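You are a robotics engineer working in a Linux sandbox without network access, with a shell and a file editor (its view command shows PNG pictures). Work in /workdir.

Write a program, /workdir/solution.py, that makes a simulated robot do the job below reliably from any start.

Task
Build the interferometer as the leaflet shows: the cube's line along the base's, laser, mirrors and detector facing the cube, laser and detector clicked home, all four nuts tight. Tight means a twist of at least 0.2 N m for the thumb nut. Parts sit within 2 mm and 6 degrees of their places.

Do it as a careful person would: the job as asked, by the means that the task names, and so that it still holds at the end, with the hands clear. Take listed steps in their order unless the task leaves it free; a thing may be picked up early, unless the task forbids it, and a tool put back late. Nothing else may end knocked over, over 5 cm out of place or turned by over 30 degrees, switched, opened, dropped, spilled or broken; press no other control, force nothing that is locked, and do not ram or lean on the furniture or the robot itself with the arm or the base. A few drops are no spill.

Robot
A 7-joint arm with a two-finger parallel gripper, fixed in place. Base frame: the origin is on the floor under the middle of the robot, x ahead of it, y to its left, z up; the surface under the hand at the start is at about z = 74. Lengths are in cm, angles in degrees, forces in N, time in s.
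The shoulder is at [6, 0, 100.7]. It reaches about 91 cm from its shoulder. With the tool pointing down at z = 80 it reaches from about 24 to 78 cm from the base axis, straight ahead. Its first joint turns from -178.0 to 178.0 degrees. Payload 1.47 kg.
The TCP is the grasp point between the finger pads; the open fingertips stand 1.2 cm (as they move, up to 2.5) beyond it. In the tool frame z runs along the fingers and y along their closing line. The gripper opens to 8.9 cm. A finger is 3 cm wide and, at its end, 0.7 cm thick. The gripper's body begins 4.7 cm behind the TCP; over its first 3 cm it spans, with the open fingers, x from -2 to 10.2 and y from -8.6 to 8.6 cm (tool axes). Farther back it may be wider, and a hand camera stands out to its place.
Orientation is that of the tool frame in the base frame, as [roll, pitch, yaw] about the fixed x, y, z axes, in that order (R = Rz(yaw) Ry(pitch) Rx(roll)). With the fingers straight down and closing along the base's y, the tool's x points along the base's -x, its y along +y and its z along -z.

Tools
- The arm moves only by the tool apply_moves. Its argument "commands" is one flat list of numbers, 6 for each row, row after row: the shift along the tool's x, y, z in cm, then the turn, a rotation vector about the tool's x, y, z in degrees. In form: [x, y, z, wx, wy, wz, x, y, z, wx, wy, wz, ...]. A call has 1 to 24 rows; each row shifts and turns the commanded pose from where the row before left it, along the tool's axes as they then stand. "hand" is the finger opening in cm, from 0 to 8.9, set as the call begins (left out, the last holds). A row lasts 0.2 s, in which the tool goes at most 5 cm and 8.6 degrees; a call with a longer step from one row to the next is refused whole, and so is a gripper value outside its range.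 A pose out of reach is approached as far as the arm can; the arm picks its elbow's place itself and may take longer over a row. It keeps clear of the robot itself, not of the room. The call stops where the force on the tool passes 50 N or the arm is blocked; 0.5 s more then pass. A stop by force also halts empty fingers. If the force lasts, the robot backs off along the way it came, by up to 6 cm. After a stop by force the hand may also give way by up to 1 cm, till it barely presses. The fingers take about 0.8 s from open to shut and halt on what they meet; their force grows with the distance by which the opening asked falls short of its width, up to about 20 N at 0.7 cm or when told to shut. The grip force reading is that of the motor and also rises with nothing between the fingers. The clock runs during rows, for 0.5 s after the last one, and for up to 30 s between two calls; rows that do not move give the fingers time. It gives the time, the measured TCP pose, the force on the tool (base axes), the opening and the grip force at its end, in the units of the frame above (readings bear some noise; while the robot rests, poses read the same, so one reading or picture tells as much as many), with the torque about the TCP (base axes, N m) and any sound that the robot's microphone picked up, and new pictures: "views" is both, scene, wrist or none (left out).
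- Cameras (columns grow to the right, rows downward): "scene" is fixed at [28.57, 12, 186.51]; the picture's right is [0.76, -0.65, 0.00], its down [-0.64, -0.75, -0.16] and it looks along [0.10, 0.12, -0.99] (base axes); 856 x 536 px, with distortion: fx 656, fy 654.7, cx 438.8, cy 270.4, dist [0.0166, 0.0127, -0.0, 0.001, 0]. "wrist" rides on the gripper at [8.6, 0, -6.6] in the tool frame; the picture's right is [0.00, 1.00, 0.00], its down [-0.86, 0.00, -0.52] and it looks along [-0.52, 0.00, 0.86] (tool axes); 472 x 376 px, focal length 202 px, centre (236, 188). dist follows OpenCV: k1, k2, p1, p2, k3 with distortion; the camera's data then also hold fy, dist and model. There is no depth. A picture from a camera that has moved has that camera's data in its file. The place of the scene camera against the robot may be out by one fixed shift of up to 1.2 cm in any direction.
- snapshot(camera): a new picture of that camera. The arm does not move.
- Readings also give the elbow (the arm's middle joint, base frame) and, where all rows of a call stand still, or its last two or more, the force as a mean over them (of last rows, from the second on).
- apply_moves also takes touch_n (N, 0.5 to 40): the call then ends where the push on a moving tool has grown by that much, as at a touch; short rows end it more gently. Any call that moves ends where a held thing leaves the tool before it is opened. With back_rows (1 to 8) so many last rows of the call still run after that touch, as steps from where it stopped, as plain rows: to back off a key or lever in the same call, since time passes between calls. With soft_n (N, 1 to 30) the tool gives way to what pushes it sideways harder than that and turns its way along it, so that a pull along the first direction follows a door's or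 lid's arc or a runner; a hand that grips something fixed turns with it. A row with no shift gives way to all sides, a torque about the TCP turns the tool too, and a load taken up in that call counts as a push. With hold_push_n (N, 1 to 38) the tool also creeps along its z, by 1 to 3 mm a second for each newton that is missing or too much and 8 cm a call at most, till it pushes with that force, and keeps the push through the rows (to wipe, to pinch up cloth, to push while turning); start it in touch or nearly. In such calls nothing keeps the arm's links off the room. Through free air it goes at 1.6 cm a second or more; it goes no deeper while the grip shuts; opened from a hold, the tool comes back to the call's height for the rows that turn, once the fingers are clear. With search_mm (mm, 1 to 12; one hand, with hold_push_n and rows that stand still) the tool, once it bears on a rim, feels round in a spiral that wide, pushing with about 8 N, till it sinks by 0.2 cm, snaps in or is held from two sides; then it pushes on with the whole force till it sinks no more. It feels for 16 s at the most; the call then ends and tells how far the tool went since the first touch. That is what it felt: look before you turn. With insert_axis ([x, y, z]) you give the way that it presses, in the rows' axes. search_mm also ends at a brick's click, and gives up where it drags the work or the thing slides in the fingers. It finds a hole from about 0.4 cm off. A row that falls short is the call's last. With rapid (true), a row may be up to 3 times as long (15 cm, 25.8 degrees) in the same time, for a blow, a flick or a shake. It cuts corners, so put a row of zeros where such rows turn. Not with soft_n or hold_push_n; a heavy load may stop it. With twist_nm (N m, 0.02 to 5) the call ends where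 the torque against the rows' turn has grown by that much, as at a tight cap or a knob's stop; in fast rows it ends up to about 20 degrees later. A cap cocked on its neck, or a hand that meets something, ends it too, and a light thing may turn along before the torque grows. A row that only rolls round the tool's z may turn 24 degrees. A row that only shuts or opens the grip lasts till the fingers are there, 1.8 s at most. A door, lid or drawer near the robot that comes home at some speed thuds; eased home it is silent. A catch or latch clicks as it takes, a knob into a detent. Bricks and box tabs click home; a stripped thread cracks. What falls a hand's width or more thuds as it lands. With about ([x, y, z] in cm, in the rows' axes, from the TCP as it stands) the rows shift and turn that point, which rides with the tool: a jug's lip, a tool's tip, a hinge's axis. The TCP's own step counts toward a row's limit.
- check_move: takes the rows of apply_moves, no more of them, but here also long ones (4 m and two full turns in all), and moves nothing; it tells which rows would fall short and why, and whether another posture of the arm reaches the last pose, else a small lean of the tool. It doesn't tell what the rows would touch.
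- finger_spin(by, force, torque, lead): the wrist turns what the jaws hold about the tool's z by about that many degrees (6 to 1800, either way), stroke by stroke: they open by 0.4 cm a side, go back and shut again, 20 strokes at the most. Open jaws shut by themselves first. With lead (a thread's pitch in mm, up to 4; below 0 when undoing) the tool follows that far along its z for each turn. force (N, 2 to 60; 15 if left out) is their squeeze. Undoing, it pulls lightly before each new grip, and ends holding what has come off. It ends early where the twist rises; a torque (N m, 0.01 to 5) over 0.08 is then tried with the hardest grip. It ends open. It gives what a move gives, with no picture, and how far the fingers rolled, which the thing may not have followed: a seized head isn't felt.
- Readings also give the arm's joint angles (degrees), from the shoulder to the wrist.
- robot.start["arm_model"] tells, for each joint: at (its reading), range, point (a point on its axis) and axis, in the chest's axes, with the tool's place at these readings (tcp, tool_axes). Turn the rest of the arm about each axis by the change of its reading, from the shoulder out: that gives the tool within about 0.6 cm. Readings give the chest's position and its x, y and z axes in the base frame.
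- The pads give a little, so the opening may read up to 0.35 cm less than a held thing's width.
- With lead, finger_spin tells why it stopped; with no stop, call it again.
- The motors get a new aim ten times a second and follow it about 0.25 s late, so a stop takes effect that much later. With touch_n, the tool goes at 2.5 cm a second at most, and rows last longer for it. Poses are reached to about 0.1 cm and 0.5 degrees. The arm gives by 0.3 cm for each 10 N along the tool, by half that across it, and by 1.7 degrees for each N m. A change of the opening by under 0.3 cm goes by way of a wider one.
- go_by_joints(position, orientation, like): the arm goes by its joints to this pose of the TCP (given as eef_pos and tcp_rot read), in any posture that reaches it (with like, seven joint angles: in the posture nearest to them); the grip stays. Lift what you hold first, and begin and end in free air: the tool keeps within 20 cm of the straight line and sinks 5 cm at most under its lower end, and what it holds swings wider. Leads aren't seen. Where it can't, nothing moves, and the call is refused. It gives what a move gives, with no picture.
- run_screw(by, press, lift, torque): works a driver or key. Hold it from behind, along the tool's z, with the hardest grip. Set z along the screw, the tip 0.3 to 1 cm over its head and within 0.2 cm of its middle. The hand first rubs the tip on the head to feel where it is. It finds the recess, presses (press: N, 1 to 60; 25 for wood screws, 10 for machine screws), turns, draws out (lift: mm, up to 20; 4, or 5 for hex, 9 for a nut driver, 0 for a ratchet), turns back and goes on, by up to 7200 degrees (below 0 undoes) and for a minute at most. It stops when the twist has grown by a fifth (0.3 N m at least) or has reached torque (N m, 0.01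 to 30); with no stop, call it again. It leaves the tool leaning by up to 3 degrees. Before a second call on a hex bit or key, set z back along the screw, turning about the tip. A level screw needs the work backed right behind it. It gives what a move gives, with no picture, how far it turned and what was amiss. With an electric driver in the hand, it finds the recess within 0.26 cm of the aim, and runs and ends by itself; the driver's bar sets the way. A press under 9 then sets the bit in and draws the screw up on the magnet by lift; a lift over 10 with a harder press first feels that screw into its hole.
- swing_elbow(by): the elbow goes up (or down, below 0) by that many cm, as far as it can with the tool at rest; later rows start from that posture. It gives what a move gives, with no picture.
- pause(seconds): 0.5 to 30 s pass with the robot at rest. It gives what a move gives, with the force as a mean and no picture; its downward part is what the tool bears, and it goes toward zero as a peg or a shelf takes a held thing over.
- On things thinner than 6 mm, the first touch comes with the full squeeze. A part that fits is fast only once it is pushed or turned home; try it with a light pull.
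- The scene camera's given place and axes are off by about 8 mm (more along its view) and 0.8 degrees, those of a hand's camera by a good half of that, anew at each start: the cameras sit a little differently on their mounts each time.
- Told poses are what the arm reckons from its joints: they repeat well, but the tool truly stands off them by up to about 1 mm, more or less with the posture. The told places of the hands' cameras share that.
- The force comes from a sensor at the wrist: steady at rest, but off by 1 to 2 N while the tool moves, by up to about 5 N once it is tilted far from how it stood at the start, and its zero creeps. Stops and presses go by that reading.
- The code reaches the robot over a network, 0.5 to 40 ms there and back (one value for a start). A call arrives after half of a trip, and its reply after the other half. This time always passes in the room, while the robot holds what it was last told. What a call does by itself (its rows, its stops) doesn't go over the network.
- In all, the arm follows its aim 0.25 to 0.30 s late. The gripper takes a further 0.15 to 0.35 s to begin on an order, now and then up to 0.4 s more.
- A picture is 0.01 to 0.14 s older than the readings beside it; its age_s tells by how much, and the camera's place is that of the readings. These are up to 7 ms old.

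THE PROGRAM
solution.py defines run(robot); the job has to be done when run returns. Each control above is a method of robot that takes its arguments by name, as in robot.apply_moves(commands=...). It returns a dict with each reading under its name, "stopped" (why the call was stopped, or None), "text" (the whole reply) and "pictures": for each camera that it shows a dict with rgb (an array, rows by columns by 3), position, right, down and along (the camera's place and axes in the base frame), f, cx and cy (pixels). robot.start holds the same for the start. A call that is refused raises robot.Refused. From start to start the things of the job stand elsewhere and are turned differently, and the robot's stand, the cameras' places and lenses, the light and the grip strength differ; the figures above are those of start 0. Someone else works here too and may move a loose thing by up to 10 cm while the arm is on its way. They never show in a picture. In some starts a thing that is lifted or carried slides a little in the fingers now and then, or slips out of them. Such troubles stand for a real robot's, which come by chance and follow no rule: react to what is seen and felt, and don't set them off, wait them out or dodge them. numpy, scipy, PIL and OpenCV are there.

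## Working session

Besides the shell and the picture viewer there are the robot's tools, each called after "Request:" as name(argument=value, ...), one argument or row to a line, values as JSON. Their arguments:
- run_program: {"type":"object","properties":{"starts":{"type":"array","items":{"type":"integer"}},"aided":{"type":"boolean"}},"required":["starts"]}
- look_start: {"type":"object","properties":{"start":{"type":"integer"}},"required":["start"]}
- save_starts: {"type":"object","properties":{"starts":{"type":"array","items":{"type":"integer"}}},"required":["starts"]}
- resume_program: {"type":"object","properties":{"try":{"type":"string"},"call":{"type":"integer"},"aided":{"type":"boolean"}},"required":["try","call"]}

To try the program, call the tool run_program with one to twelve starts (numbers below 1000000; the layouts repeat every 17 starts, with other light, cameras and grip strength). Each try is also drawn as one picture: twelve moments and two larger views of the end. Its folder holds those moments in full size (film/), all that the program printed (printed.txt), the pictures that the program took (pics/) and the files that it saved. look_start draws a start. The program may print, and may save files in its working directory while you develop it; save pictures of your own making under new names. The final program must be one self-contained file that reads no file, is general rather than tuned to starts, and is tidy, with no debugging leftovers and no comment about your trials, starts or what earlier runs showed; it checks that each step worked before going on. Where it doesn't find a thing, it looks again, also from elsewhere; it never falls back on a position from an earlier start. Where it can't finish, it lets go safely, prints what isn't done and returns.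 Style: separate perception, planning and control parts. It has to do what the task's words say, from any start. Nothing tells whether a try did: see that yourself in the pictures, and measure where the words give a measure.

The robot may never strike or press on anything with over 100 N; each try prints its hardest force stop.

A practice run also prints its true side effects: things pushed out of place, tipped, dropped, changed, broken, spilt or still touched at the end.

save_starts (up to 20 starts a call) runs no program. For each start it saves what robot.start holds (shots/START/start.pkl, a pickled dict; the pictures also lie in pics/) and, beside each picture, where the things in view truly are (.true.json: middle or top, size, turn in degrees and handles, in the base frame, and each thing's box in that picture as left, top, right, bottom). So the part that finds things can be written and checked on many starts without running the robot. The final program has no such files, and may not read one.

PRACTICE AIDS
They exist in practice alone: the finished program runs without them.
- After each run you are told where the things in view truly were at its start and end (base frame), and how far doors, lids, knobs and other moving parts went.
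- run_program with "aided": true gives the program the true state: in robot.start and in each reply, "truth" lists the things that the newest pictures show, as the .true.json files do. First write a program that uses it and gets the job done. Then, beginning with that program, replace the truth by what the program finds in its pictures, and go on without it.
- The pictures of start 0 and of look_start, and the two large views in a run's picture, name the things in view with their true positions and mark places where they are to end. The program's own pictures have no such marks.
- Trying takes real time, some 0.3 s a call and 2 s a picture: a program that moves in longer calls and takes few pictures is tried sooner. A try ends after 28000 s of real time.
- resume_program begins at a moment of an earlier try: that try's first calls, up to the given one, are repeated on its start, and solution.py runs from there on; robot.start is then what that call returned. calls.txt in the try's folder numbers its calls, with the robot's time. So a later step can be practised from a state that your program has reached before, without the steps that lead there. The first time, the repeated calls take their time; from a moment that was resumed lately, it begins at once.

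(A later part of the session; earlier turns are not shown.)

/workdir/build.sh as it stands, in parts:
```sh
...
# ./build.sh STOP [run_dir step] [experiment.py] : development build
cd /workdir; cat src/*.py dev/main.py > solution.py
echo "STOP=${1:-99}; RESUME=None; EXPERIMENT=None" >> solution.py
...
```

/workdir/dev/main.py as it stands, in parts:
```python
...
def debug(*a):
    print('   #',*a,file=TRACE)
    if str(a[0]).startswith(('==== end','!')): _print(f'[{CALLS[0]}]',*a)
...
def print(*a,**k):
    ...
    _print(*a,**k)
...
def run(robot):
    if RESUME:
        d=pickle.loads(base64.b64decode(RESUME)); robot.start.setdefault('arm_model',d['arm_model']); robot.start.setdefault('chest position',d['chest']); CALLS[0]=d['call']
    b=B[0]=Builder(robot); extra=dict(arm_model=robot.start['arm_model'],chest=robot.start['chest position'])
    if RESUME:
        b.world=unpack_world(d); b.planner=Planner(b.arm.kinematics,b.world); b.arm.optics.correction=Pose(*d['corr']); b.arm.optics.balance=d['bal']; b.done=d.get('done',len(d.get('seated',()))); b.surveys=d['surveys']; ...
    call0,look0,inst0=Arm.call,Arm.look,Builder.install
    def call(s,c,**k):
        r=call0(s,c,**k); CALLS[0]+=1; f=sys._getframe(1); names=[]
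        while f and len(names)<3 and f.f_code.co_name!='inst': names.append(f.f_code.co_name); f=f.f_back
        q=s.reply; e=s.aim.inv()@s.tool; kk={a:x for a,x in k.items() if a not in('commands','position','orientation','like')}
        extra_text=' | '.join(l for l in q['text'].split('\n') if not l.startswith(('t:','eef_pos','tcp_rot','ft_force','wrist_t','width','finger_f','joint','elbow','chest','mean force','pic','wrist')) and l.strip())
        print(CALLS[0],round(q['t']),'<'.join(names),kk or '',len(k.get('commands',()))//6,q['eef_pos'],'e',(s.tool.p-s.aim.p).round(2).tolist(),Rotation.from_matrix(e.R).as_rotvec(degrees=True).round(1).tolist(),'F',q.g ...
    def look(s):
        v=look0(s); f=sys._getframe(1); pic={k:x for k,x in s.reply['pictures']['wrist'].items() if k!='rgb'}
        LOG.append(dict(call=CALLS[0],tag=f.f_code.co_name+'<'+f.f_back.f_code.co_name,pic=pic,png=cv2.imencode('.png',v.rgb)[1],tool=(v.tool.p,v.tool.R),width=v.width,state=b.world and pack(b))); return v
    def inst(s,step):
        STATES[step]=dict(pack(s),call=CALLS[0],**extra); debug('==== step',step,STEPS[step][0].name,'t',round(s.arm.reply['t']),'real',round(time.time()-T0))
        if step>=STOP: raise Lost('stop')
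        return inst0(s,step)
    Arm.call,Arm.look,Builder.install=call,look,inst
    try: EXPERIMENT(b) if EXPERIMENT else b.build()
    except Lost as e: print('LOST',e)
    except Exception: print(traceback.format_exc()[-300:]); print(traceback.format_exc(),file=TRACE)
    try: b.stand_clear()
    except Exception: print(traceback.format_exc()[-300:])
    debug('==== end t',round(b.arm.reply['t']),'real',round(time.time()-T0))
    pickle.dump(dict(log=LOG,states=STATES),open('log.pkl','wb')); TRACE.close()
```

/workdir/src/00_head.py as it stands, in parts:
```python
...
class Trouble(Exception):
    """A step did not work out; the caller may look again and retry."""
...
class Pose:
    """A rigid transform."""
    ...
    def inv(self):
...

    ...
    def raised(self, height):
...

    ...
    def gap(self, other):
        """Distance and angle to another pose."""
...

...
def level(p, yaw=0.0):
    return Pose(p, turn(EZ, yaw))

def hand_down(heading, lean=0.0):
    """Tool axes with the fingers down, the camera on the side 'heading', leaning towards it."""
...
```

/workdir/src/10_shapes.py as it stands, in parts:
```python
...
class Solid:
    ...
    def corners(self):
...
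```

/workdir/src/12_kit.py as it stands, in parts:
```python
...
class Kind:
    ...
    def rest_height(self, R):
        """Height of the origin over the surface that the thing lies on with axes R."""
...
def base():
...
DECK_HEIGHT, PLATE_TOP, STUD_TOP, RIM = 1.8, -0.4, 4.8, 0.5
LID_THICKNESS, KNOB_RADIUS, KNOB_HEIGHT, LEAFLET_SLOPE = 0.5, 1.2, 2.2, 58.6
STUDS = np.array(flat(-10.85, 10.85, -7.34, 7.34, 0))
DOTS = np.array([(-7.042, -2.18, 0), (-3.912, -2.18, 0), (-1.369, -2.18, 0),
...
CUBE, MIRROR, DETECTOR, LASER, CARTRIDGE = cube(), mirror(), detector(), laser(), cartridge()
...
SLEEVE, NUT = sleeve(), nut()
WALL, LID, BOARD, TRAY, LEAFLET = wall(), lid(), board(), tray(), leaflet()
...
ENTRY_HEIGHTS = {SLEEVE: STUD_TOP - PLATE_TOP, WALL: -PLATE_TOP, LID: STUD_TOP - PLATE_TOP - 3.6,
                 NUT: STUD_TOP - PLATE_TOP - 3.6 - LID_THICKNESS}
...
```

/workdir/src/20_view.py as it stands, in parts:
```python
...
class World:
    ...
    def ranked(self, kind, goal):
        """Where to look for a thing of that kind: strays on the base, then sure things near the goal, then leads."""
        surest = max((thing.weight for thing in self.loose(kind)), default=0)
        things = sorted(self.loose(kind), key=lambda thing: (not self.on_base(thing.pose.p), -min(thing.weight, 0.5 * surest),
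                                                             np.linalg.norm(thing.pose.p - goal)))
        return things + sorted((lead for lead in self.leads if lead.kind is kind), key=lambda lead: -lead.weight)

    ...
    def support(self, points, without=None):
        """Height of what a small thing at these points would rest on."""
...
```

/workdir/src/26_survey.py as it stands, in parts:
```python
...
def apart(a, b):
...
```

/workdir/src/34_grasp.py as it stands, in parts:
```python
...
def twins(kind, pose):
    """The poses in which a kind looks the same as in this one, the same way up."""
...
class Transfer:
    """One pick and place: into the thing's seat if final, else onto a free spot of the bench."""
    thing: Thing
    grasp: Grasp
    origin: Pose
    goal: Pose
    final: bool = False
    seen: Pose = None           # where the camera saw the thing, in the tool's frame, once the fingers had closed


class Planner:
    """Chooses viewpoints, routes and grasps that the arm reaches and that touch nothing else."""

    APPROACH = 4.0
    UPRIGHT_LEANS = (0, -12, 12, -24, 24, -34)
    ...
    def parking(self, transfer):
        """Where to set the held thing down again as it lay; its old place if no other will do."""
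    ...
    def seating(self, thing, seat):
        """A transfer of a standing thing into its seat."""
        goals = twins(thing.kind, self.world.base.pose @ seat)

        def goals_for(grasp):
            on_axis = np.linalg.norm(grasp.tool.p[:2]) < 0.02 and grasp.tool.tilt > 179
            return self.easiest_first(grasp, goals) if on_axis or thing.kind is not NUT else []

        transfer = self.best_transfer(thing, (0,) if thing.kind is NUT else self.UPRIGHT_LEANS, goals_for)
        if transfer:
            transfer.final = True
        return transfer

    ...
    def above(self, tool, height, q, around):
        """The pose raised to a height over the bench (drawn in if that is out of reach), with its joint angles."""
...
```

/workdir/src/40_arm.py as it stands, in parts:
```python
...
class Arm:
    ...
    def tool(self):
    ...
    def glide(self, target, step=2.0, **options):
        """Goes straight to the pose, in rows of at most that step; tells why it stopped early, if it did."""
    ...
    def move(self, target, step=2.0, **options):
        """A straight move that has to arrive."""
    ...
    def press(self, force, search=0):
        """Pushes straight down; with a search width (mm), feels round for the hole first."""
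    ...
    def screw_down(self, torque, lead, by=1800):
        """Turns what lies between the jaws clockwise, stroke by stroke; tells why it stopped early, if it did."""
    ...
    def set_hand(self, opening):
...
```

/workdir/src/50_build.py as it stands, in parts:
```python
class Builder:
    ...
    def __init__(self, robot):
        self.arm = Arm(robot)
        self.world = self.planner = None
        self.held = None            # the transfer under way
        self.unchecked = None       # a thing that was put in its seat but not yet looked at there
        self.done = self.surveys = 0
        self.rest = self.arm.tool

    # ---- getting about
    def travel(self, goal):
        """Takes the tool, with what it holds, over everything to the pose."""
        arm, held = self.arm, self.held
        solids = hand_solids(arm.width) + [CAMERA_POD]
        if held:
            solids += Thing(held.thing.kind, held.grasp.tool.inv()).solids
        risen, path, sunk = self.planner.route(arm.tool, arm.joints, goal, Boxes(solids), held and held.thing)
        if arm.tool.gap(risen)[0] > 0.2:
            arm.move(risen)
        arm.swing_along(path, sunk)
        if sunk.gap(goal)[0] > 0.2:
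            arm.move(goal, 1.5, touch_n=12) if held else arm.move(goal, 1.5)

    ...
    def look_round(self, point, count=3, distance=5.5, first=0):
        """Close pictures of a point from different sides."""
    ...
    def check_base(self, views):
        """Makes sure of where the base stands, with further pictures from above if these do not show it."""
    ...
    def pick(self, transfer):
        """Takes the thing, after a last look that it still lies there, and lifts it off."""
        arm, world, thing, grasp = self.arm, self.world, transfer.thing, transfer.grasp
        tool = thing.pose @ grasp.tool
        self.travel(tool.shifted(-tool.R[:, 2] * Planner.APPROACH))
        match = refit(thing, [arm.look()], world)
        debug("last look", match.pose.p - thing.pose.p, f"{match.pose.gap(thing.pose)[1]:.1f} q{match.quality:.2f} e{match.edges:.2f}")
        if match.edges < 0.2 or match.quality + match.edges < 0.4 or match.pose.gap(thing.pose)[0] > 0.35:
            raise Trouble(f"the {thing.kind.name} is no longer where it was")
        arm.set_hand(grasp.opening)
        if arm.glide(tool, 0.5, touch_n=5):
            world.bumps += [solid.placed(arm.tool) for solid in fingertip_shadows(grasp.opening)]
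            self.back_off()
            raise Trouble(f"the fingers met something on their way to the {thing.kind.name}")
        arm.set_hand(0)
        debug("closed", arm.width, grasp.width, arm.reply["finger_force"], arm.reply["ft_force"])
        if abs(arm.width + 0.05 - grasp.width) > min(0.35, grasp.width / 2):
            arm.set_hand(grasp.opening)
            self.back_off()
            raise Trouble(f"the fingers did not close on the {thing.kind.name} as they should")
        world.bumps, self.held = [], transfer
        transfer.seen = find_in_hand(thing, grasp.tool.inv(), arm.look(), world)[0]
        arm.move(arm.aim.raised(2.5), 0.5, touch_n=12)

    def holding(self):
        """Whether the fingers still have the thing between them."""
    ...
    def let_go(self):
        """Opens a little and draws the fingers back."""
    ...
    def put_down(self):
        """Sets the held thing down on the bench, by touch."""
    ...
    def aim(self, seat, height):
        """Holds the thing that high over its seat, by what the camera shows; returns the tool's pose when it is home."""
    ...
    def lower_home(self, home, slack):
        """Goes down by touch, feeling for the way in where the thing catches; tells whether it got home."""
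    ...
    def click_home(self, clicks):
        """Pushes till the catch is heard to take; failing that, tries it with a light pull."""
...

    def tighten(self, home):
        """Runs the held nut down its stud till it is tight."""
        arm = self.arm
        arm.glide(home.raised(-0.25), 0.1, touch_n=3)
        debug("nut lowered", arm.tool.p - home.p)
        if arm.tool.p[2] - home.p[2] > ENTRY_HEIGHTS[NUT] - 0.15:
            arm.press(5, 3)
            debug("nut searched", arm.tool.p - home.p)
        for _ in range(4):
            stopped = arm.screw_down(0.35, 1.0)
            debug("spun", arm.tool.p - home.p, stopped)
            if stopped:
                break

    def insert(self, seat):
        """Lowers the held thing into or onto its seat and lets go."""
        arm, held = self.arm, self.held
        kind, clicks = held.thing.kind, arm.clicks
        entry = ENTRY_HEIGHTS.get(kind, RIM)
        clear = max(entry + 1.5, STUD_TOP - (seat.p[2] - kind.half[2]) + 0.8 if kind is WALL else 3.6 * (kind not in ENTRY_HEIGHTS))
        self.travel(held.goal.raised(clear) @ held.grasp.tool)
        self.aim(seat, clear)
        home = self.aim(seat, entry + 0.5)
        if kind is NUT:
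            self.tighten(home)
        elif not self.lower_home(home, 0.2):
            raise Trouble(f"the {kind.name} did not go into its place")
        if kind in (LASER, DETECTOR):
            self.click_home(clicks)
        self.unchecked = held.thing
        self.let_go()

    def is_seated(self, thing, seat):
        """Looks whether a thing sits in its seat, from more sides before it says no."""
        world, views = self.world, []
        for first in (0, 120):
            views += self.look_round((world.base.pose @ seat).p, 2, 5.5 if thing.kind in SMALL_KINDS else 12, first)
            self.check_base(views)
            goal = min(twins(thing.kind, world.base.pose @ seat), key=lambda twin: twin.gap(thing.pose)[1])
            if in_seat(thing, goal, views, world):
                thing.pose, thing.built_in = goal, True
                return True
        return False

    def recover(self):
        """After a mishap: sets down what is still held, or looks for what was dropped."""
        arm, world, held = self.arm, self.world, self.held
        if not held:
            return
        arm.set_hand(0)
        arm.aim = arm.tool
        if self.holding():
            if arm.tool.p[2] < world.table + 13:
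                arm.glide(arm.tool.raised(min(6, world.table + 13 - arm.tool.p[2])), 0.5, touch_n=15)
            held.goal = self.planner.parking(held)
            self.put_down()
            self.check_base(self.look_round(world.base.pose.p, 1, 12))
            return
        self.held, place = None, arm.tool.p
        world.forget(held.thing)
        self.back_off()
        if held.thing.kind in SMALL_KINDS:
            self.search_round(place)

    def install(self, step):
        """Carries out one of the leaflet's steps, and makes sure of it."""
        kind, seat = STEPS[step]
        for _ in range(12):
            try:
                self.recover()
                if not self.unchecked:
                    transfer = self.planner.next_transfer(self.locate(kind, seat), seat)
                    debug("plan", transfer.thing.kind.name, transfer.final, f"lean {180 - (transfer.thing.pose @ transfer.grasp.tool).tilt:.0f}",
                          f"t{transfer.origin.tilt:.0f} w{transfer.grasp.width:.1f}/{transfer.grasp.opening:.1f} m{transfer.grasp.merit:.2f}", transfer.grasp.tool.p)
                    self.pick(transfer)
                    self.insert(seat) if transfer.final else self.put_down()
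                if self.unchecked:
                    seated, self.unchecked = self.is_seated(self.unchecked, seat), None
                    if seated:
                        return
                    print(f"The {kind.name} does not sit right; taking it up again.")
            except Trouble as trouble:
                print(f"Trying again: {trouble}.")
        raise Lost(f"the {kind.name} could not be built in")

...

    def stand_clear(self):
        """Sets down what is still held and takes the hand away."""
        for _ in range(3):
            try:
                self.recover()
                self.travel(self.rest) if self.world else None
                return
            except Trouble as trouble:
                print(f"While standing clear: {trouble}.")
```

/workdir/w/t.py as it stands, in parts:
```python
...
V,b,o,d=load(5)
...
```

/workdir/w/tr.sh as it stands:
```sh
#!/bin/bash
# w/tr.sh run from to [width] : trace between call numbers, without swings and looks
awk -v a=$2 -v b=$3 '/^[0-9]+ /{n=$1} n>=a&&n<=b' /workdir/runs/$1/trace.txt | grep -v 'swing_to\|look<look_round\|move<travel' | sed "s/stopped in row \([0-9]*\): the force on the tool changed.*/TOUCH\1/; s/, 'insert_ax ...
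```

```bash
cd /workdir && cat > w/ed.py <<'E'
def sub(path, old, new, count=1):
    path='/workdir/'+path
    s=open(path).read()
    assert old in s, (path, old[:70])
    open(path,'w').write(s.replace(old,new,count))
def cut(path, a, b, new):
    """replace from marker a up to (not including) marker b (None = end)"""
    path='/workdir/'+path
    s=open(path).read(); i=s.index(a); j=s.index(b,i) if b else len(s)
    open(path,'w').write(s[:i]+new+s[j:])
E
PYTHONPATH=w python3 - <<'E'
from ed import *
B='src/50_build.py'
cut(B,'    def tighten(self, home):','    def is_seated','''    def tighten(self, home):
        """Sets the held nut on its thread and runs it down till it is tight."""
        arm = self.arm
        arm.glide(home.raised(-0.25), 0.1, touch_n=3)
        debug("nut lowered", arm.tool.p - home.p)
        if arm.tool.p[2] - home.p[2] > ENTRY_HEIGHTS[NUT] - 0.25:
            arm.press(5, 3)
            debug("nut searched", arm.tool.p - home.p)
        stopped = None
        for _ in range(6):
            if self.holding() and not stopped and arm.tool.p[2] > home.p[2] - 0.25:
                stopped = arm.screw_down(NUT_TORQUE, NUT_PITCH)
                debug("spun", arm.tool.p - home.p, stopped)
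        if not (stopped and "twist" in stopped):
            raise Trouble(f"the nut did not come tight: {stopped or 'it turns freely'}")

    def bring_over(self, seat):
        """Carries the held thing to just over its seat; returns the tool's pose when it is home."""
        held = self.held
        kind = held.thing.kind
        entry = ENTRY_HEIGHTS.get(kind, RIM)
        clear = max(entry + 1.5, STUD_TOP - PLATE_TOP + 0.8 if kind is WALL else 3.6 * (kind not in ENTRY_HEIGHTS))
        self.lift()
        self.travel(held.goal.raised(clear) @ held.grasp.tool)
        self.aim(seat, clear)
        return self.aim(seat, entry + 0.5)

    def insert(self, seat):
        """Brings the held thing home in its seat and lets go."""
        held, clicks = self.held, self.arm.clicks
        kind = held.thing.kind
        home = held.goal @ held.grasp.tool if held.in_place else self.bring_over(seat)
        if kind is NUT:
            self.tighten(home)
        elif not self.lower_home(home, 0.2):
            raise Trouble(f"the {kind.name} did not go into its place")
        if kind in (LASER, DETECTOR):
            self.click_home(clicks)
        self.unchecked = held.thing
        self.let_go()

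''')
sub(B,'''        arm.move(arm.aim.raised(2.5), 0.5, touch_n=12)
''','''
    def lift(self, height=2.5):
        """Lifts the held thing straight up, gently in case it is caught."""
        self.arm.move(self.arm.aim.raised(height), 0.5, touch_n=7)
''')
sub(B,'"""Takes the thing, after a last look that it still lies there, and lifts it off."""','"""Takes hold of the thing, after a last look that it still lies there."""')
sub(B,'''        arm, held = self.arm, self.held
        self.travel(held.goal.raised(3) @ held.grasp.tool)''','''        arm, held = self.arm, self.held
        self.lift()
        self.travel(held.goal.raised(3) @ held.grasp.tool)''')
cut(B,'    def recover(self):','    def install','''    def recover(self):
        """After a mishap: sets down what is still held, or notes where it fell."""
        arm, world, held = self.arm, self.world, self.held
        if not held:
            return
        arm.set_hand(0)
        arm.aim = arm.tool
        thing = held.thing
        thing.pose = arm.tool @ held.grasp.tool.inv()
        if not self.holding():
            self.held = None
            thing.pose = level(np.r_[thing.pose.p[:2], world.support(thing.pose.p, thing) + thing.kind.rest_height(np.eye(3))],
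                               thing.pose.yaw)
            thing.weight = np.inf
            arm.move(arm.tool.raised(max(world.table + 13 - arm.tool.p[2], 1)), 1.0)
            return
        low = world.table + 7 - min(solid.corners[:, 2].min() for solid in thing.solids)
        if low > 0 and arm.glide(arm.tool.raised(low), 0.3, touch_n=7):
            if self.holding():
                arm.glide(arm.tool.raised(-3), 0.1, touch_n=3)
                self.let_go()
            raise Trouble(f"the {thing.kind.name} could not be lifted")
        held.goal = self.planner.parking(held)
        self.put_down()
        self.check_base(self.look_round(world.base.pose.p, 1, 12))

''')
cut(B,'    def stand_clear(self):',None,'''    def stand_clear(self):
        """Sets down what is still held and raises the hand well over the bench."""
        arm = self.arm
        for _ in range(3):
            try:
                self.recover()
                if self.world:
                    arm.move(self.planner.above(arm.tool, 26, arm.joints, None)[0] or arm.tool.raised(5))
                return
            except Trouble as trouble:
                print(f"While standing clear: {trouble}.")
''')
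sub(B,'''        self.rest = self.arm.tool
''','') if '        self.rest = self.arm.tool\n' in open('/workdir/'+B).read() else sub(B,'\n        self.rest = self.arm.tool','')
sub('src/34_grasp.py','''once the fingers had closed
''','''once the fingers had closed

    @property
    def in_place(self):
        """Whether the thing already stands on the way into its seat, and only has to be brought home."""
        return self.final and apart(self.origin.p, self.goal.p) < 0.25 and self.origin.gap(self.goal)[1] < 8
''')
sub('src/34_grasp.py','''        goals = twins(thing.kind, self.world.base.pose @ seat)
''','''        goals = twins(thing.kind, self.world.base.pose @ seat)
        if apart(thing.pose.p, goals[0].p) < 0.25:
            goals = [goal for goal in goals if goal.gap(thing.pose)[1] < 8] or goals
''')
sub('src/12_kit.py','STUDS = np','NUT_PITCH, NUT_TORQUE = 0.8, 0.3        # mm; N m, half as much again as counts as tight\nSTUDS = np')
sub('dev/main.py',"; b.rest=level((50,-2,103))@Pose(R=hand_down(180))","")
sub('src/20_view.py','''-min(thing.weight, 0.5 * surest),''','''-min(thing.weight, surest / 2),''')
E
sed -i 's/^\(awk -v a=\$2 -v b=\$3 .*\)| grep -v /\1| grep -v /' w/tr.sh; ./build.sh 99
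```

```text
(no output)
```

Request:
run_program(
  starts=[17,20,21,22,23,24],
)

```text
start 17: the program ran to its end; ended at 945 s after 553 calls; force stops 0; side effects: ifm drier is still touched; picture: runs/013_start17/film.png
truly, at the start (base frame, cm): beam splitter cube middle [22.3, 58.4, 75.1], turned 139.0 degrees; aperture slide middle [8.1, 54.6, 75.4], turned 159.0 degrees; lens slide middle [15.3, 36.9, 75.4], turned -31.0 degrees; mirror mount middle [35.1, 34.1, 74.9], turned -10.0 degrees; mirror mount middle [17.9, 33.5, 74.9], turned -135.0 degrees; wave plate slide middle [26.2, 42.4, 76.2], turned -16.0 degrees; filter slide middle [34.6, 41.4, 74.4], turned -169.0 degrees; drying cartridge middle [24.6, 50.1, 75.1], turned -45.0 degrees; housing wall middle [37.5, 53.0, 75.8], turned -50.0 degrees; clear lid middle [73.0, 14.3, 75.3], turned -49.0 degrees; corner sleeve middle [32.3, 24.5, 75.8], turned -38.0 degrees; corner sleeve middle [63.1, 35.8, 75.8], turned 38.0 degrees; corner sleeve middle [55.4, 3.7, 76.2], turned -71.0 degrees; corner sleeve middle [69.7, -13.7, 75.8], turned -172.0 degrees; laser module middle [20.8, 44.9, 76.1], turned -142.0 degrees; detector module middle [39.5, 22.5, 75.4], turned -83.0 degrees
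truly, at the end (base frame, cm): beam splitter cube middle [52.4, 27.5, 76.9], turned -45.0 degrees; aperture slide middle [47.7, 32.2, 77.2], turned 135.0 degrees; lens slide middle [49.6, 30.3, 77.2], turned -45.0 degrees; mirror mount middle [55.9, 24.0, 77.2], turned -45.0 degrees; mirror mount middle [56.6, 31.8, 77.2], turned 45.0 degrees; wave plate slide middle [26.2, 42.4, 76.2], turned -16.0 degrees; filter slide middle [34.6, 41.4, 74.4], turned -58.0 degrees; drying cartridge middle [27.4, 52.0, 111.8], turned 75.0 degrees; housing wall middle [37.0, 65.8, 75.8], turned -130.0 degrees; clear lid middle [73.0, 14.3, 75.3], turned -49.0 degrees; corner sleeve middle [32.3, 24.5, 75.8], turned -38.0 degrees; corner sleeve middle [63.1, 35.8, 75.8], turned 38.0 degrees; corner sleeve middle [55.4, 3.7, 76.2], turned -71.0 degrees; corner sleeve middle [69.7, -13.7, 75.8], turned -172.0 degrees; laser module middle [45.5, 34.4, 77.1], turned -45.0 degrees; detector module middle [48.2, 23.3, 77.2], turned -45.0 degrees
[113 s1] Trying again: go_by_joints was refused: it found no way there; nothing moved.
[142 s1] Trying again: go_by_joints was refused: it found no way there; nothing moved.
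[171 s1] Trying again: go_by_joints was refused: it found no way there; nothing moved.
[251 s2] Trying again: the mirror is no longer where it was.
[512 s7] Trying again: go_by_joints was refused: it found no way there; nothing moved.
[515 s7] Trying again: go_by_joints was refused: it found no way there; nothing moved.
[517 s7] Trying again: go_by_joints was refused: it found no way there; nothing moved.
[519 s7] Trying again: go_by_joints was refused: it found no way there; nothing moved.
[521 s7] Trying again: go_by_joints was refused: it found no way there; nothing moved.
[523 s7] Trying again: go_by_joints was refused: it found no way there; nothing moved.
[525 s7] Trying again: go_by_joints was refused: it found no way there; nothing moved.
[527 s7] Trying again: go_by_joints was refused: it found no way there; nothing moved.
[529 s7] Trying again: go_by_joints was refused: it found no way there; nothing moved.
[531 s7] Trying again: go_by_joints was refused: it found no way there; nothing moved.
[531 s7] LOST the cartridge could not be built in
[533 s7] While standing clear: go_by_joints was refused: it found no way there; nothing moved.
[535 s7] While standing clear: go_by_joints was refused: it found no way there; nothing moved.
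[537 s7] While standing clear: go_by_joints was refused: it found no way there; nothing moved.
[537] ==== end t 945 real 644

start 20: the program ran to its end; ended at 896 s after 529 calls; force stops 0; side effects: none; picture: runs/013_start20/film.png
truly, at the start (base frame, cm): beam splitter cube middle [28.2, 0.9, 75.1], turned 8.0 degrees; aperture slide middle [52.6, 8.2, 75.4], turned -160.0 degrees; lens slide middle [47.4, 7.3, 75.4], turned 10.0 degrees; mirror mount middle [58.2, -13.7, 75.4], turned 29.0 degrees; wave plate slide middle [32.7, -18.2, 75.4], turned 103.0 degrees; drying cartridge middle [31.5, 11.9, 76.1], turned 144.0 degrees; housing wall middle [61.9, 24.6, 75.8], turned -22.0 degrees; clear lid middle [51.8, -40.5, 75.3], turned -94.0 degrees; corner sleeve middle [34.3, -1.7, 75.8], turned -85.0 degrees; corner sleeve middle [30.5, -33.5, 76.2], turned -23.0 degrees; corner sleeve middle [31.6, -13.4, 75.8], turned 161.0 degrees; corner sleeve middle [26.5, -21.4, 75.8], turned -152.0 degrees; laser module middle [34.1, -6.7, 75.3], turned -14.0 degrees; detector module middle [31.7, 7.4, 76.2], turned 1.0 degrees; thumb nut middle [28.6, -8.3, 74.7], turned -88.0 degrees; thumb nut middle [46.4, -58.4, 74.7], turned -157.0 degrees
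truly, at the end (base frame, cm): beam splitter cube middle [46.5, -12.6, 76.9], turned -91.0 degrees; aperture slide middle [46.5, -6.0, 77.2], turned 90.0 degrees; lens slide middle [46.5, -8.6, 77.2], turned -90.0 degrees; mirror mount middle [52.5, -12.6, 77.2], turned -1.0 degrees; mirror mount middle [46.5, -17.6, 77.2], turned -90.0 degrees; wave plate slide middle [32.7, -18.2, 75.4], turned 103.0 degrees; filter slide middle [26.4, 29.6, 75.4], turned 3.0 degrees; drying cartridge middle [31.5, 11.9, 76.1], turned 144.0 degrees; housing wall middle [61.9, 24.6, 75.8], turned -22.0 degrees; clear lid middle [51.8, -40.5, 75.3], turned -94.0 degrees; corner sleeve middle [34.3, -1.7, 75.8], turned -85.0 degrees; corner sleeve middle [30.5, -33.5, 76.2], turned -23.0 degrees; corner sleeve middle [31.6, -13.4, 75.8], turned 161.0 degrees; corner sleeve middle [26.5, -21.4, 75.8], turned -152.0 degrees; laser module middle [46.5, -2.8, 77.1], turned -90.0 degrees; detector module middle [40.6, -12.6, 77.2], turned -91.0 degrees
[330 s7] The cartridge is not where it was thought to be; looking over the bench again.
[413 s7] The cartridge is not where it was thought to be; looking over the bench again.
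[498 s7] The cartridge is not where it was thought to be; looking over the bench again.
[528 s7] LOST the cartridge was not found
[529] ==== end t 896 real 613

start 21: the program ran to its end; ended at 1029 s after 463 calls; force stops 0; side effects: none; picture: runs/013_start21/film.png
truly, at the start (base frame, cm): beam splitter cube middle [45.1, 12.5, 75.1], turned 125.0 degrees; aperture slide middle [39.8, 23.3, 75.4], turned -11.0 degrees; lens slide middle [39.8, 35.6, 75.4], turned 135.0 degrees; mirror mount middle [60.1, 26.1, 74.9], turned 70.0 degrees; mirror mount middle [45.4, 6.3, 75.4], turned 131.0 degrees; wave plate slide middle [58.4, 48.9, 75.4], turned 90.0 degrees; filter slide middle [45.5, 49.2, 75.4], turned 4.0 degrees; drying cartridge middle [41.8, 20.9, 75.1], turned 84.0 degrees; housing wall middle [81.4, 30.7, 75.8], turned 3.0 degrees; clear lid middle [68.6, -26.7, 75.3], turned -91.0 degrees; corner sleeve middle [47.5, -7.0, 75.8], turned 67.0 degrees; corner sleeve middle [73.6, 2.3, 75.8], turned 34.0 degrees; corner sleeve middle [50.8, -32.6, 76.2], turned -121.0 degrees; corner sleeve middle [63.0, -45.3, 75.8], turned -83.0 degrees; laser module middle [52.3, 48.9, 75.3], turned -132.0 degrees; detector module middle [73.7, 7.3, 75.4], turned 37.0 degrees
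truly, at the end (base frame, cm): beam splitter cube middle [61.5, -2.6, 76.9], turned -90.0 degrees; aperture slide middle [61.5, 4.0, 77.2], turned -90.0 degrees; lens slide middle [61.5, 1.4, 77.2], turned -90.0 degrees; mirror mount middle [67.5, -2.6, 77.2], turned 0.0 degrees; mirror mount middle [61.5, -7.6, 77.2], turned -90.0 degrees; wave plate slide middle [58.4, 48.9, 75.4], turned 90.0 degrees; filter slide middle [45.5, 49.2, 75.4], turned 4.0 degrees; drying cartridge middle [41.8, 20.9, 75.1], turned 84.0 degrees; housing wall middle [81.4, 30.7, 75.8], turned 3.0 degrees; clear lid middle [68.6, -26.7, 75.3], turned -91.0 degrees; corner sleeve middle [47.5, -7.0, 75.8], turned 67.0 degrees; corner sleeve middle [73.6, 2.3, 75.8], turned 34.0 degrees; corner sleeve middle [50.8, -32.6, 76.2], turned -121.0 degrees; corner sleeve middle [63.0, -45.3, 75.8], turned -83.0 degrees; laser module middle [61.5, 7.2, 77.1], turned -89.0 degrees; detector module middle [55.6, -2.6, 77.3], turned -90.0 degrees
[84 s1] Trying again: a swing ended early: the held thing left the tool; the commanded pose is now the measured one.
[211 s2] Trying again: the mirror did not go into its place.
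[396 s7] Trying again: no way to take hold of the cartridge.
[402 s7] Trying again: no way to take hold of the cartridge.
[408 s7] Trying again: no way to take hold of the cartridge.
[414 s7] Trying again: no way to take hold of the cartridge.
[420 s7] Trying again: no way to take hold of the cartridge.
[426 s7] Trying again: no way to take hold of the cartridge.
[432 s7] Trying again: no way to take hold of the cartridge.
[438 s7] Trying again: no way to take hold of the cartridge.
[444 s7] Trying again: no way to take hold of the cartridge.
[450 s7] Trying again: no way to take hold of the cartridge.
[456 s7] Trying again: no way to take hold of the cartridge.
[462 s7] Trying again: no way to take hold of the cartridge.
[462 s7] LOST the cartridge could not be built in
[463] ==== end t 1029 real 910

start 22: the program ran to its end; ended at 2182 s after 1094 calls; force stops 0; side effects: ifm nut is still touched; picture: runs/013_start22/film.png
truly, at the start (base frame, cm): beam splitter cube middle [13.4, 35.8, 75.1], turned -65.0 degrees; aperture slide middle [9.8, 63.7, 75.4], turned -101.0 degrees; lens slide middle [35.7, 41.6, 75.2], turned -55.0 degrees; mirror mount middle [17.4, 67.6, 75.4], turned -75.0 degrees; mirror mount middle [33.7, 26.6, 75.4], turned 23.0 degrees; wave plate slide middle [29.7, 32.5, 74.4], turned -47.0 degrees; filter slide middle [7.2, 54.3, 75.4], turned -110.0 degrees; drying cartridge middle [27.1, 28.0, 75.3], turned 152.0 degrees; housing wall middle [32.4, 62.8, 75.8], turned 130.0 degrees; clear lid middle [71.1, 16.6, 75.3], turned -45.0 degrees; corner sleeve middle [51.3, 6.0, 76.2], turned -56.0 degrees; corner sleeve middle [42.2, 19.3, 75.8], turned -140.0 degrees; corner sleeve middle [48.7, 8.5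, 76.2], turned -13.0 degrees; corner sleeve middle [55.6, -6.3, 75.8], turned 40.0 degrees; laser module middle [38.3, 23.3, 75.3], turned 150.0 degrees; detector module middle [33.4, 20.8, 75.4], turned 138.0 degrees
truly, at the end (base frame, cm): beam splitter cube middle [48.8, 31.0, 76.9], turned 134.0 degrees; aperture slide middle [44.2, 35.7, 77.2], turned 135.0 degrees; lens slide middle [46.0, 33.9, 77.2], turned -45.0 degrees; mirror mount middle [53.1, 35.3, 77.2], turned 44.0 degrees; mirror mount middle [52.4, 27.5, 77.2], turned -45.0 degrees; wave plate slide middle [51.0, 33.2, 77.2], turned -135.0 degrees; filter slide middle [46.5, 28.7, 77.2], turned 45.0 degrees; drying cartridge middle [46.4, 40.1, 77.1], turned 80.0 degrees; housing wall middle [47.1, 32.9, 77.2], turned 135.0 degrees; clear lid middle [46.9, 32.9, 80.4], turned -45.0 degrees; corner sleeve middle [49.4, 20.0, 77.2], turned 94.0 degrees; corner sleeve middle [59.8, 30.4, 77.2], turned 142.0 degrees; detector module middle [44.7, 26.9, 77.2], turned -46.0 degrees; thumb nut middle [59.8, 30.4, 80.2], turned 114.0 degrees; thumb nut middle [79.9, -2.3, 74.7], turned 125.0 degrees; thumb nut middle [78.9, 4.6, 101.8], turned -53.0 degrees
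[245 s5] Trying again: go_by_joints was refused: it found no way there; nothing moved.
[275 s5] Trying again: go_by_joints was refused: it found no way there; nothing moved.
[396 s7] Trying again: a swing ended early: the held thing left the tool; the commanded pose is now the measured one.
[541 s9] Trying again: go_by_joints was refused: it found no way there; nothing moved.
[630 s10] Trying again: a swing ended early: the held thing left the tool; the commanded pose is now the measured one.
[635 s10] Trying again: a move ended early: it fell short.
[800 s14] Trying again: a move ended early: it fell short.
[829 s14] Trying again: the wall did not go into its place.
[857 s14] Trying again: a swing ended early: the held thing left the tool; the commanded pose is now the measured one.
[866 s14] The wall is not where it was thought to be; looking over the bench again.
[1045 s18] Trying again: go_by_joints was refused: it found no way there; nothing moved.
[1048 s18] Trying again: go_by_joints was refused: it found no way there; nothing moved.
[1051 s18] Trying again: go_by_joints was refused: it found no way there; nothing moved.
[1054 s18] Trying again: go_by_joints was refused: it found no way there; nothing moved.
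[1057 s18] Trying again: a move ended early: it fell short.
[1060 s18] Trying again: a move ended early: it fell short.
[1063 s18] Trying again: a move ended early: it fell short.
[1066 s18] Trying again: a move ended early: it fell short.
[1069 s18] Trying again: a move ended early: it fell short.
[1072 s18] Trying again: a move ended early: it fell short.
[1075 s18] Trying again: a move ended early: it fell short.
[1078 s18] Trying again: a move ended early: it fell short.
[1078 s18] LOST the nut could not be built in
[1081 s18] While standing clear: a move ended early: it fell short.
[1084 s18] While standing clear: a move ended early: it fell short.
[1087 s18] While standing clear: a move ended early: it fell short.
[1087] ==== end t 2182 real 1948

start 23: the program ran to its end; ended at 912 s after 431 calls; force stops 0; side effects: none; picture: runs/013_start23/film.png
truly, at the start (base frame, cm): beam splitter cube middle [36.3, 25.9, 75.1], turned -128.0 degrees; aperture slide middle [39.7, 5.0, 75.4], turned -68.0 degrees; lens slide middle [53.7, 38.6, 75.4], turned -138.0 degrees; mirror mount middle [40.8, 14.2, 74.9], turned -10.0 degrees; mirror mount middle [71.7, 4.0, 75.4], turned 66.0 degrees; wave plate slide middle [43.5, -5.2, 75.4], turned -102.0 degrees; filter slide middle [40.3, 31.2, 76.2], turned -166.0 degrees; drying cartridge middle [53.9, 31.1, 75.1], turned 98.0 degrees; housing wall middle [65.1, 29.6, 75.8], turned -85.0 degrees; clear lid middle [66.4, -29.9, 75.3], turned 85.0 degrees; corner sleeve middle [35.4, -25.7, 75.8], turned -140.0 degrees; corner sleeve middle [44.0, 4.6, 75.8], turned 179.0 degrees; corner sleeve middle [53.1, -47.3, 75.8], turned -163.0 degrees; corner sleeve middle [53.0, -34.8, 75.8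], turned 129.0 degrees; laser module middle [45.0, 46.5, 75.3], turned 158.0 degrees; detector module middle [52.4, 20.9, 75.8], turned -172.0 degrees
truly, at the end (base frame, cm): beam splitter cube middle [56.5, -2.6, 76.9], turned 90.0 degrees; aperture slide middle [56.5, 4.0, 77.2], turned 89.0 degrees; lens slide middle [56.5, 1.4, 77.2], turned -90.0 degrees; mirror mount middle [62.5, -2.6, 77.2], turned 0.0 degrees; mirror mount middle [56.5, -7.6, 77.2], turned -90.0 degrees; filter slide middle [40.3, 31.2, 76.2], turned -166.0 degrees; drying cartridge middle [55.2, 15.9, 75.1], turned -142.0 degrees; housing wall middle [70.1, 38.4, 75.8], turned -85.0 degrees; clear lid middle [66.4, -29.9, 75.3], turned 85.0 degrees; corner sleeve middle [44.0, 4.6, 75.8], turned 179.0 degrees; corner sleeve middle [53.1, -47.3, 75.8], turned -163.0 degrees; corner sleeve middle [53.0, -34.8, 75.8], turned 129.0 degrees; laser module middle [56.5, 7.2, 77.1], turned -90.0 degrees; thumb nut middle [53.6, -19.4, 74.7], turned -89.0 degrees; interferometer base middle [56.5, 0.0, 77.3], turned -90.0 degrees; pocketed optics board middle [45.0, 29.0, 74.6], turned -90.0 degrees
[376 s7] Trying again: no way to take hold of the cartridge.
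[382 s7] Trying again: no way to take hold of the cartridge.
[388 s7] Trying again: no way to take hold of the cartridge.
[394 s7] Trying again: no way to take hold of the cartridge.
[400 s7] Trying again: no way to take hold of the cartridge.
[406 s7] Trying again: no way to take hold of the cartridge.
[412 s7] Trying again: no way to take hold of the cartridge.
[418 s7] Trying again: no way to take hold of the cartridge.
[424 s7] Trying again: no way to take hold of the cartridge.
[430 s7] Trying again: no way to take hold of the cartridge.
[430 s7] LOST the cartridge could not be built in
[431] ==== end t 912 real 802

start 24: the program ran to its end; ended at 1794 s after 943 calls; force stops 0; side effects: none; picture: runs/013_start24/film.png
truly, at the start (base frame, cm): beam splitter cube middle [11.2, 69.9, 75.1], turned 112.0 degrees; aperture slide middle [38.0, 28.5, 75.4], turned -71.0 degrees; lens slide middle [13.7, 63.9, 75.4], turned 176.0 degrees; mirror mount middle [29.7, 66.2, 75.4], turned -74.0 degrees; mirror mount middle [28.4, 48.6, 76.2], turned -25.0 degrees; wave plate slide middle [42.6, 31.8, 75.4], turned -154.0 degrees; filter slide middle [9.6, 56.4, 75.4], turned -86.0 degrees; drying cartridge middle [19.8, 45.9, 75.3], turned -54.0 degrees; housing wall middle [44.2, 72.9, 75.8], turned -157.0 degrees; clear lid middle [76.6, 23.7, 75.3], turned -47.0 degrees; corner sleeve middle [46.9, 18.5, 75.8], turned -131.0 degrees; corner sleeve middle [48.4, 24.7, 75.8], turned 177.0 degrees; corner sleeve middle [50.6, 17.1, 75.8], turned 125.0 degrees; corner sleeve middle [60.8, 21.5, 76.2], turned 82.0 degrees; laser module middle [23.5, 41.6, 75.3], turned -5.0 degrees; detector module middle [28.2, 37.1, 75.4], turned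 4.0 degrees
truly, at the end (base frame, cm): beam splitter cube middle [55.9, 38.1, 76.9], turned -45.0 degrees; aperture slide middle [51.3, 42.8, 77.2], turned 135.0 degrees; lens slide middle [53.1, 41.0, 77.2], turned 136.0 degrees; mirror mount middle [59.5, 34.6, 77.2], turned -45.0 degrees; mirror mount middle [60.2, 42.4, 77.2], turned 45.0 degrees; wave plate slide middle [58.1, 40.3, 77.2], turned 45.0 degrees; filter slide middle [53.6, 35.8, 77.2], turned -135.0 degrees; drying cartridge middle [53.5, 47.2, 77.1], turned -154.0 degrees; housing wall middle [54.1, 40.0, 77.2], turned 135.0 degrees; clear lid middle [54.2, 40.0, 80.4], turned -45.0 degrees; corner sleeve middle [51.6, 52.8, 77.2], turned 101.0 degrees; corner sleeve middle [41.3, 42.5, 77.2], turned 40.0 degrees; corner sleeve middle [66.9, 37.5, 77.2], turned -60.0 degrees; corner sleeve middle [56.5, 27.1, 77.2], turned -172.0 degrees; laser module middle [49.0, 45.1, 77.1], turned -45.0 degrees; detector module middle [51.8, 34.0, 77.2], turned -45.0 degrees
[506 s14] Trying again: a move ended early: it fell short.
[560 s14] Trying again: a move ended early: it fell short.
[942 s17] LOST the nut could not be built in
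[943] ==== end t 1794 real 1498
```

```bash
cd /workdir
grep -v "match\|# hand\|# base" runs/013_start17/trace.txt | awk '/^[0-9]+ /{n=$1} n>=104&&n<=121' | cut -c1-200; sed -n '112,116p' runs/013_start17/calls.txt | cut -c1-300
```

```text
104 190 glide<move<travel  2 [17.71, 33.44, 83.97] e [-0.01, -0.07, -0.0] [0.0, 0.0, 0.0] F [-0.2, -0.3, 0.5] [0.03, -0.03, -0.01] w 8.79 
105 192 swing_to<swing_along<travel  0 [14.39, 33.24, 83.96] e [-0.02, 0.0, -0.01] [0.0, -0.1, -0.0] F [0.0, 0.2, 1.0] [-0.04, 0.11, -0.05] w 8.79 
106 194 glide<move<travel  3 [14.41, 33.29, 80.96] e [0.0, 0.05, 0.01] [0.1, -0.1, -0.1] F [0.0, 0.3, 1.0] [-0.02, 0.11, -0.05] w 8.79 
107 194 look<look<pick {'views': 'wrist'} 1 [14.41, 33.26, 80.96] e [0.0, 0.02, 0.01] [-0.0, -0.0, -0.1] F [-0.02, 0.32, 1.06] [-0.03, 0.11, -0.05] w 8.79 
   # last look [ 0.05  0.   -0.  ] 1.0 q0.28 e0.64
108 196 set_hand<pick<install {'hand': 3.1} 1 [14.41, 33.26, 80.96] e [0.0, 0.02, 0.01] [-0.0, -0.0, -0.1] F [0.03, 0.28, 1.05] [-0.02, 0.1, -0.05] w 3.07 
109 198 glide<pick<install {'touch_n': 5} 8 [16.74, 33.48, 77.69] e [-0.03, -0.01, -0.04] [0.0, -0.0, -0.0] F [0.0, 0.4, 1.1] [-0.06, 0.11, -0.05] w 3.07 
110 199 set_hand<pick<install {'hand': 0.0} 1 [16.74, 33.48, 77.71] e [-0.03, -0.01, -0.02] [0.0, -0.0, -0.0] F [-0.16, 0.22, 1.23] [-0.08, 0.09, -0.07] w 2.6 
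   # closed 2.6 2.6 28.1 [-0.2, 0.4, 1.3]
111 200 look<look<pick {'views': 'wrist'} 1 [16.74, 33.48, 77.71] e [-0.03, -0.01, -0.02] [0.0, -0.0, -0.0] F [-0.12, 0.24, 1.31] [-0.05, 0.09, -0.06] w 2.6 
112 202 glide<move<lift {'touch_n': 7} 5 [16.77, 33.46, 80.22] e [0.0, -0.03, -0.01] [-0.0, -0.0, -0.1] F [-0.1, 0.4, 0.6] [-0.05, 0.07, -0.07] w 2.6 
113 203 glide<move<travel  4 [16.75, 33.42, 87.92] e [-0.02, -0.04, -0.05] [0.1, 0.0, 0.1] F [0.0, 0.7, 0.8] [-0.07, 0.1, -0.1] w 2.6 
   # PRINT Trying again: go_by_joints was refused: it found no way there; nothing moved.
114 204 set_hand<recover<install {'hand': 0.0} 1 [16.76, 33.42, 87.9] e [15.6, -21.46, -0.07] [10.5, -60.9, -107.5] F [0.02, 0.29, 0.58] [-0.03, 0.11, -0.05] w 2.6 
115 206 glide<move<lift {'touch_n': 7} 5 [16.71, 33.51, 90.47] e [-0.05, 0.09, 0.07] [-0.1, -0.0, -0.1] F [0.0, 0.3, 0.5] [-0.03, 0.08, -0.05] w 2.6 
116 207 swing_to<swing_along<travel  0 [16.76, 33.53, 83.99] e [-0.01, 0.04, 0.02] [-0.0, -0.1, -0.1] F [0.1, 0.4, 0.8] [-0.03, 0.12, -0.06] w 2.6 
117 209 glide<move<travel {'touch_n': 12} 3 [16.7, 33.49, 80.73] e [-0.07, 0.0, 0.0] [-0.1, -0.2, -0.2] F [0.1, 0.4, 0.5] [-0.04, 0.11, -0.05] w 2.6 
118 210 glide<put_down<recover {'touch_n': 3} 6 [16.79, 33.53, 78.6] e [0.02, 0.04, 0.07] [-0.0, -0.1, -0.1] F [0.2, 0.2, 0.5] [-0.03, 0.11, -0.03] w 2.6 
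119 213 glide<put_down<recover {'touch_n': 3} 18 [16.79, 33.48, 77.71] e [0.02, -0.01, 0.98] [-0.1, -0.2, -0.2] F [0.0, 0.4, 1.4] [-0.05, 0.12, -0.06] w 2.6 stopped in row 11: the force on the tool ch
   # put down [ 0.03 -0.   -0.02] [0.0, 0.4, 1.4] stopped in row 11: the force on the tool changed by as much as was asked; the commanded pose now lies on the row's line, as far along as the tool got
120 214 set_hand<let_go<put_down {'hand': 3.3} 1 [16.79, 33.48, 77.71] e [0.02, -0.01, 0.0] [-0.1, -0.2, -0.2] F [0.08, 0.37, 1.1] [-0.05, 0.12, -0.05] w 3.28 
121 216 glide<move<back_off  4 [15.58, 33.31, 79.34] e [-0.03, -0.04, 0.02] [0.0, 0.1, -0.0] F [0.1, 0.3, 0.9] [-0.05, 0.09, -0.06] w 3.28 
112 201.8 s apply_moves
113 203.2 s apply_moves
114 204.1 s apply_moves
115 205.7 s apply_moves
116 206.7 s go_by_joints
```

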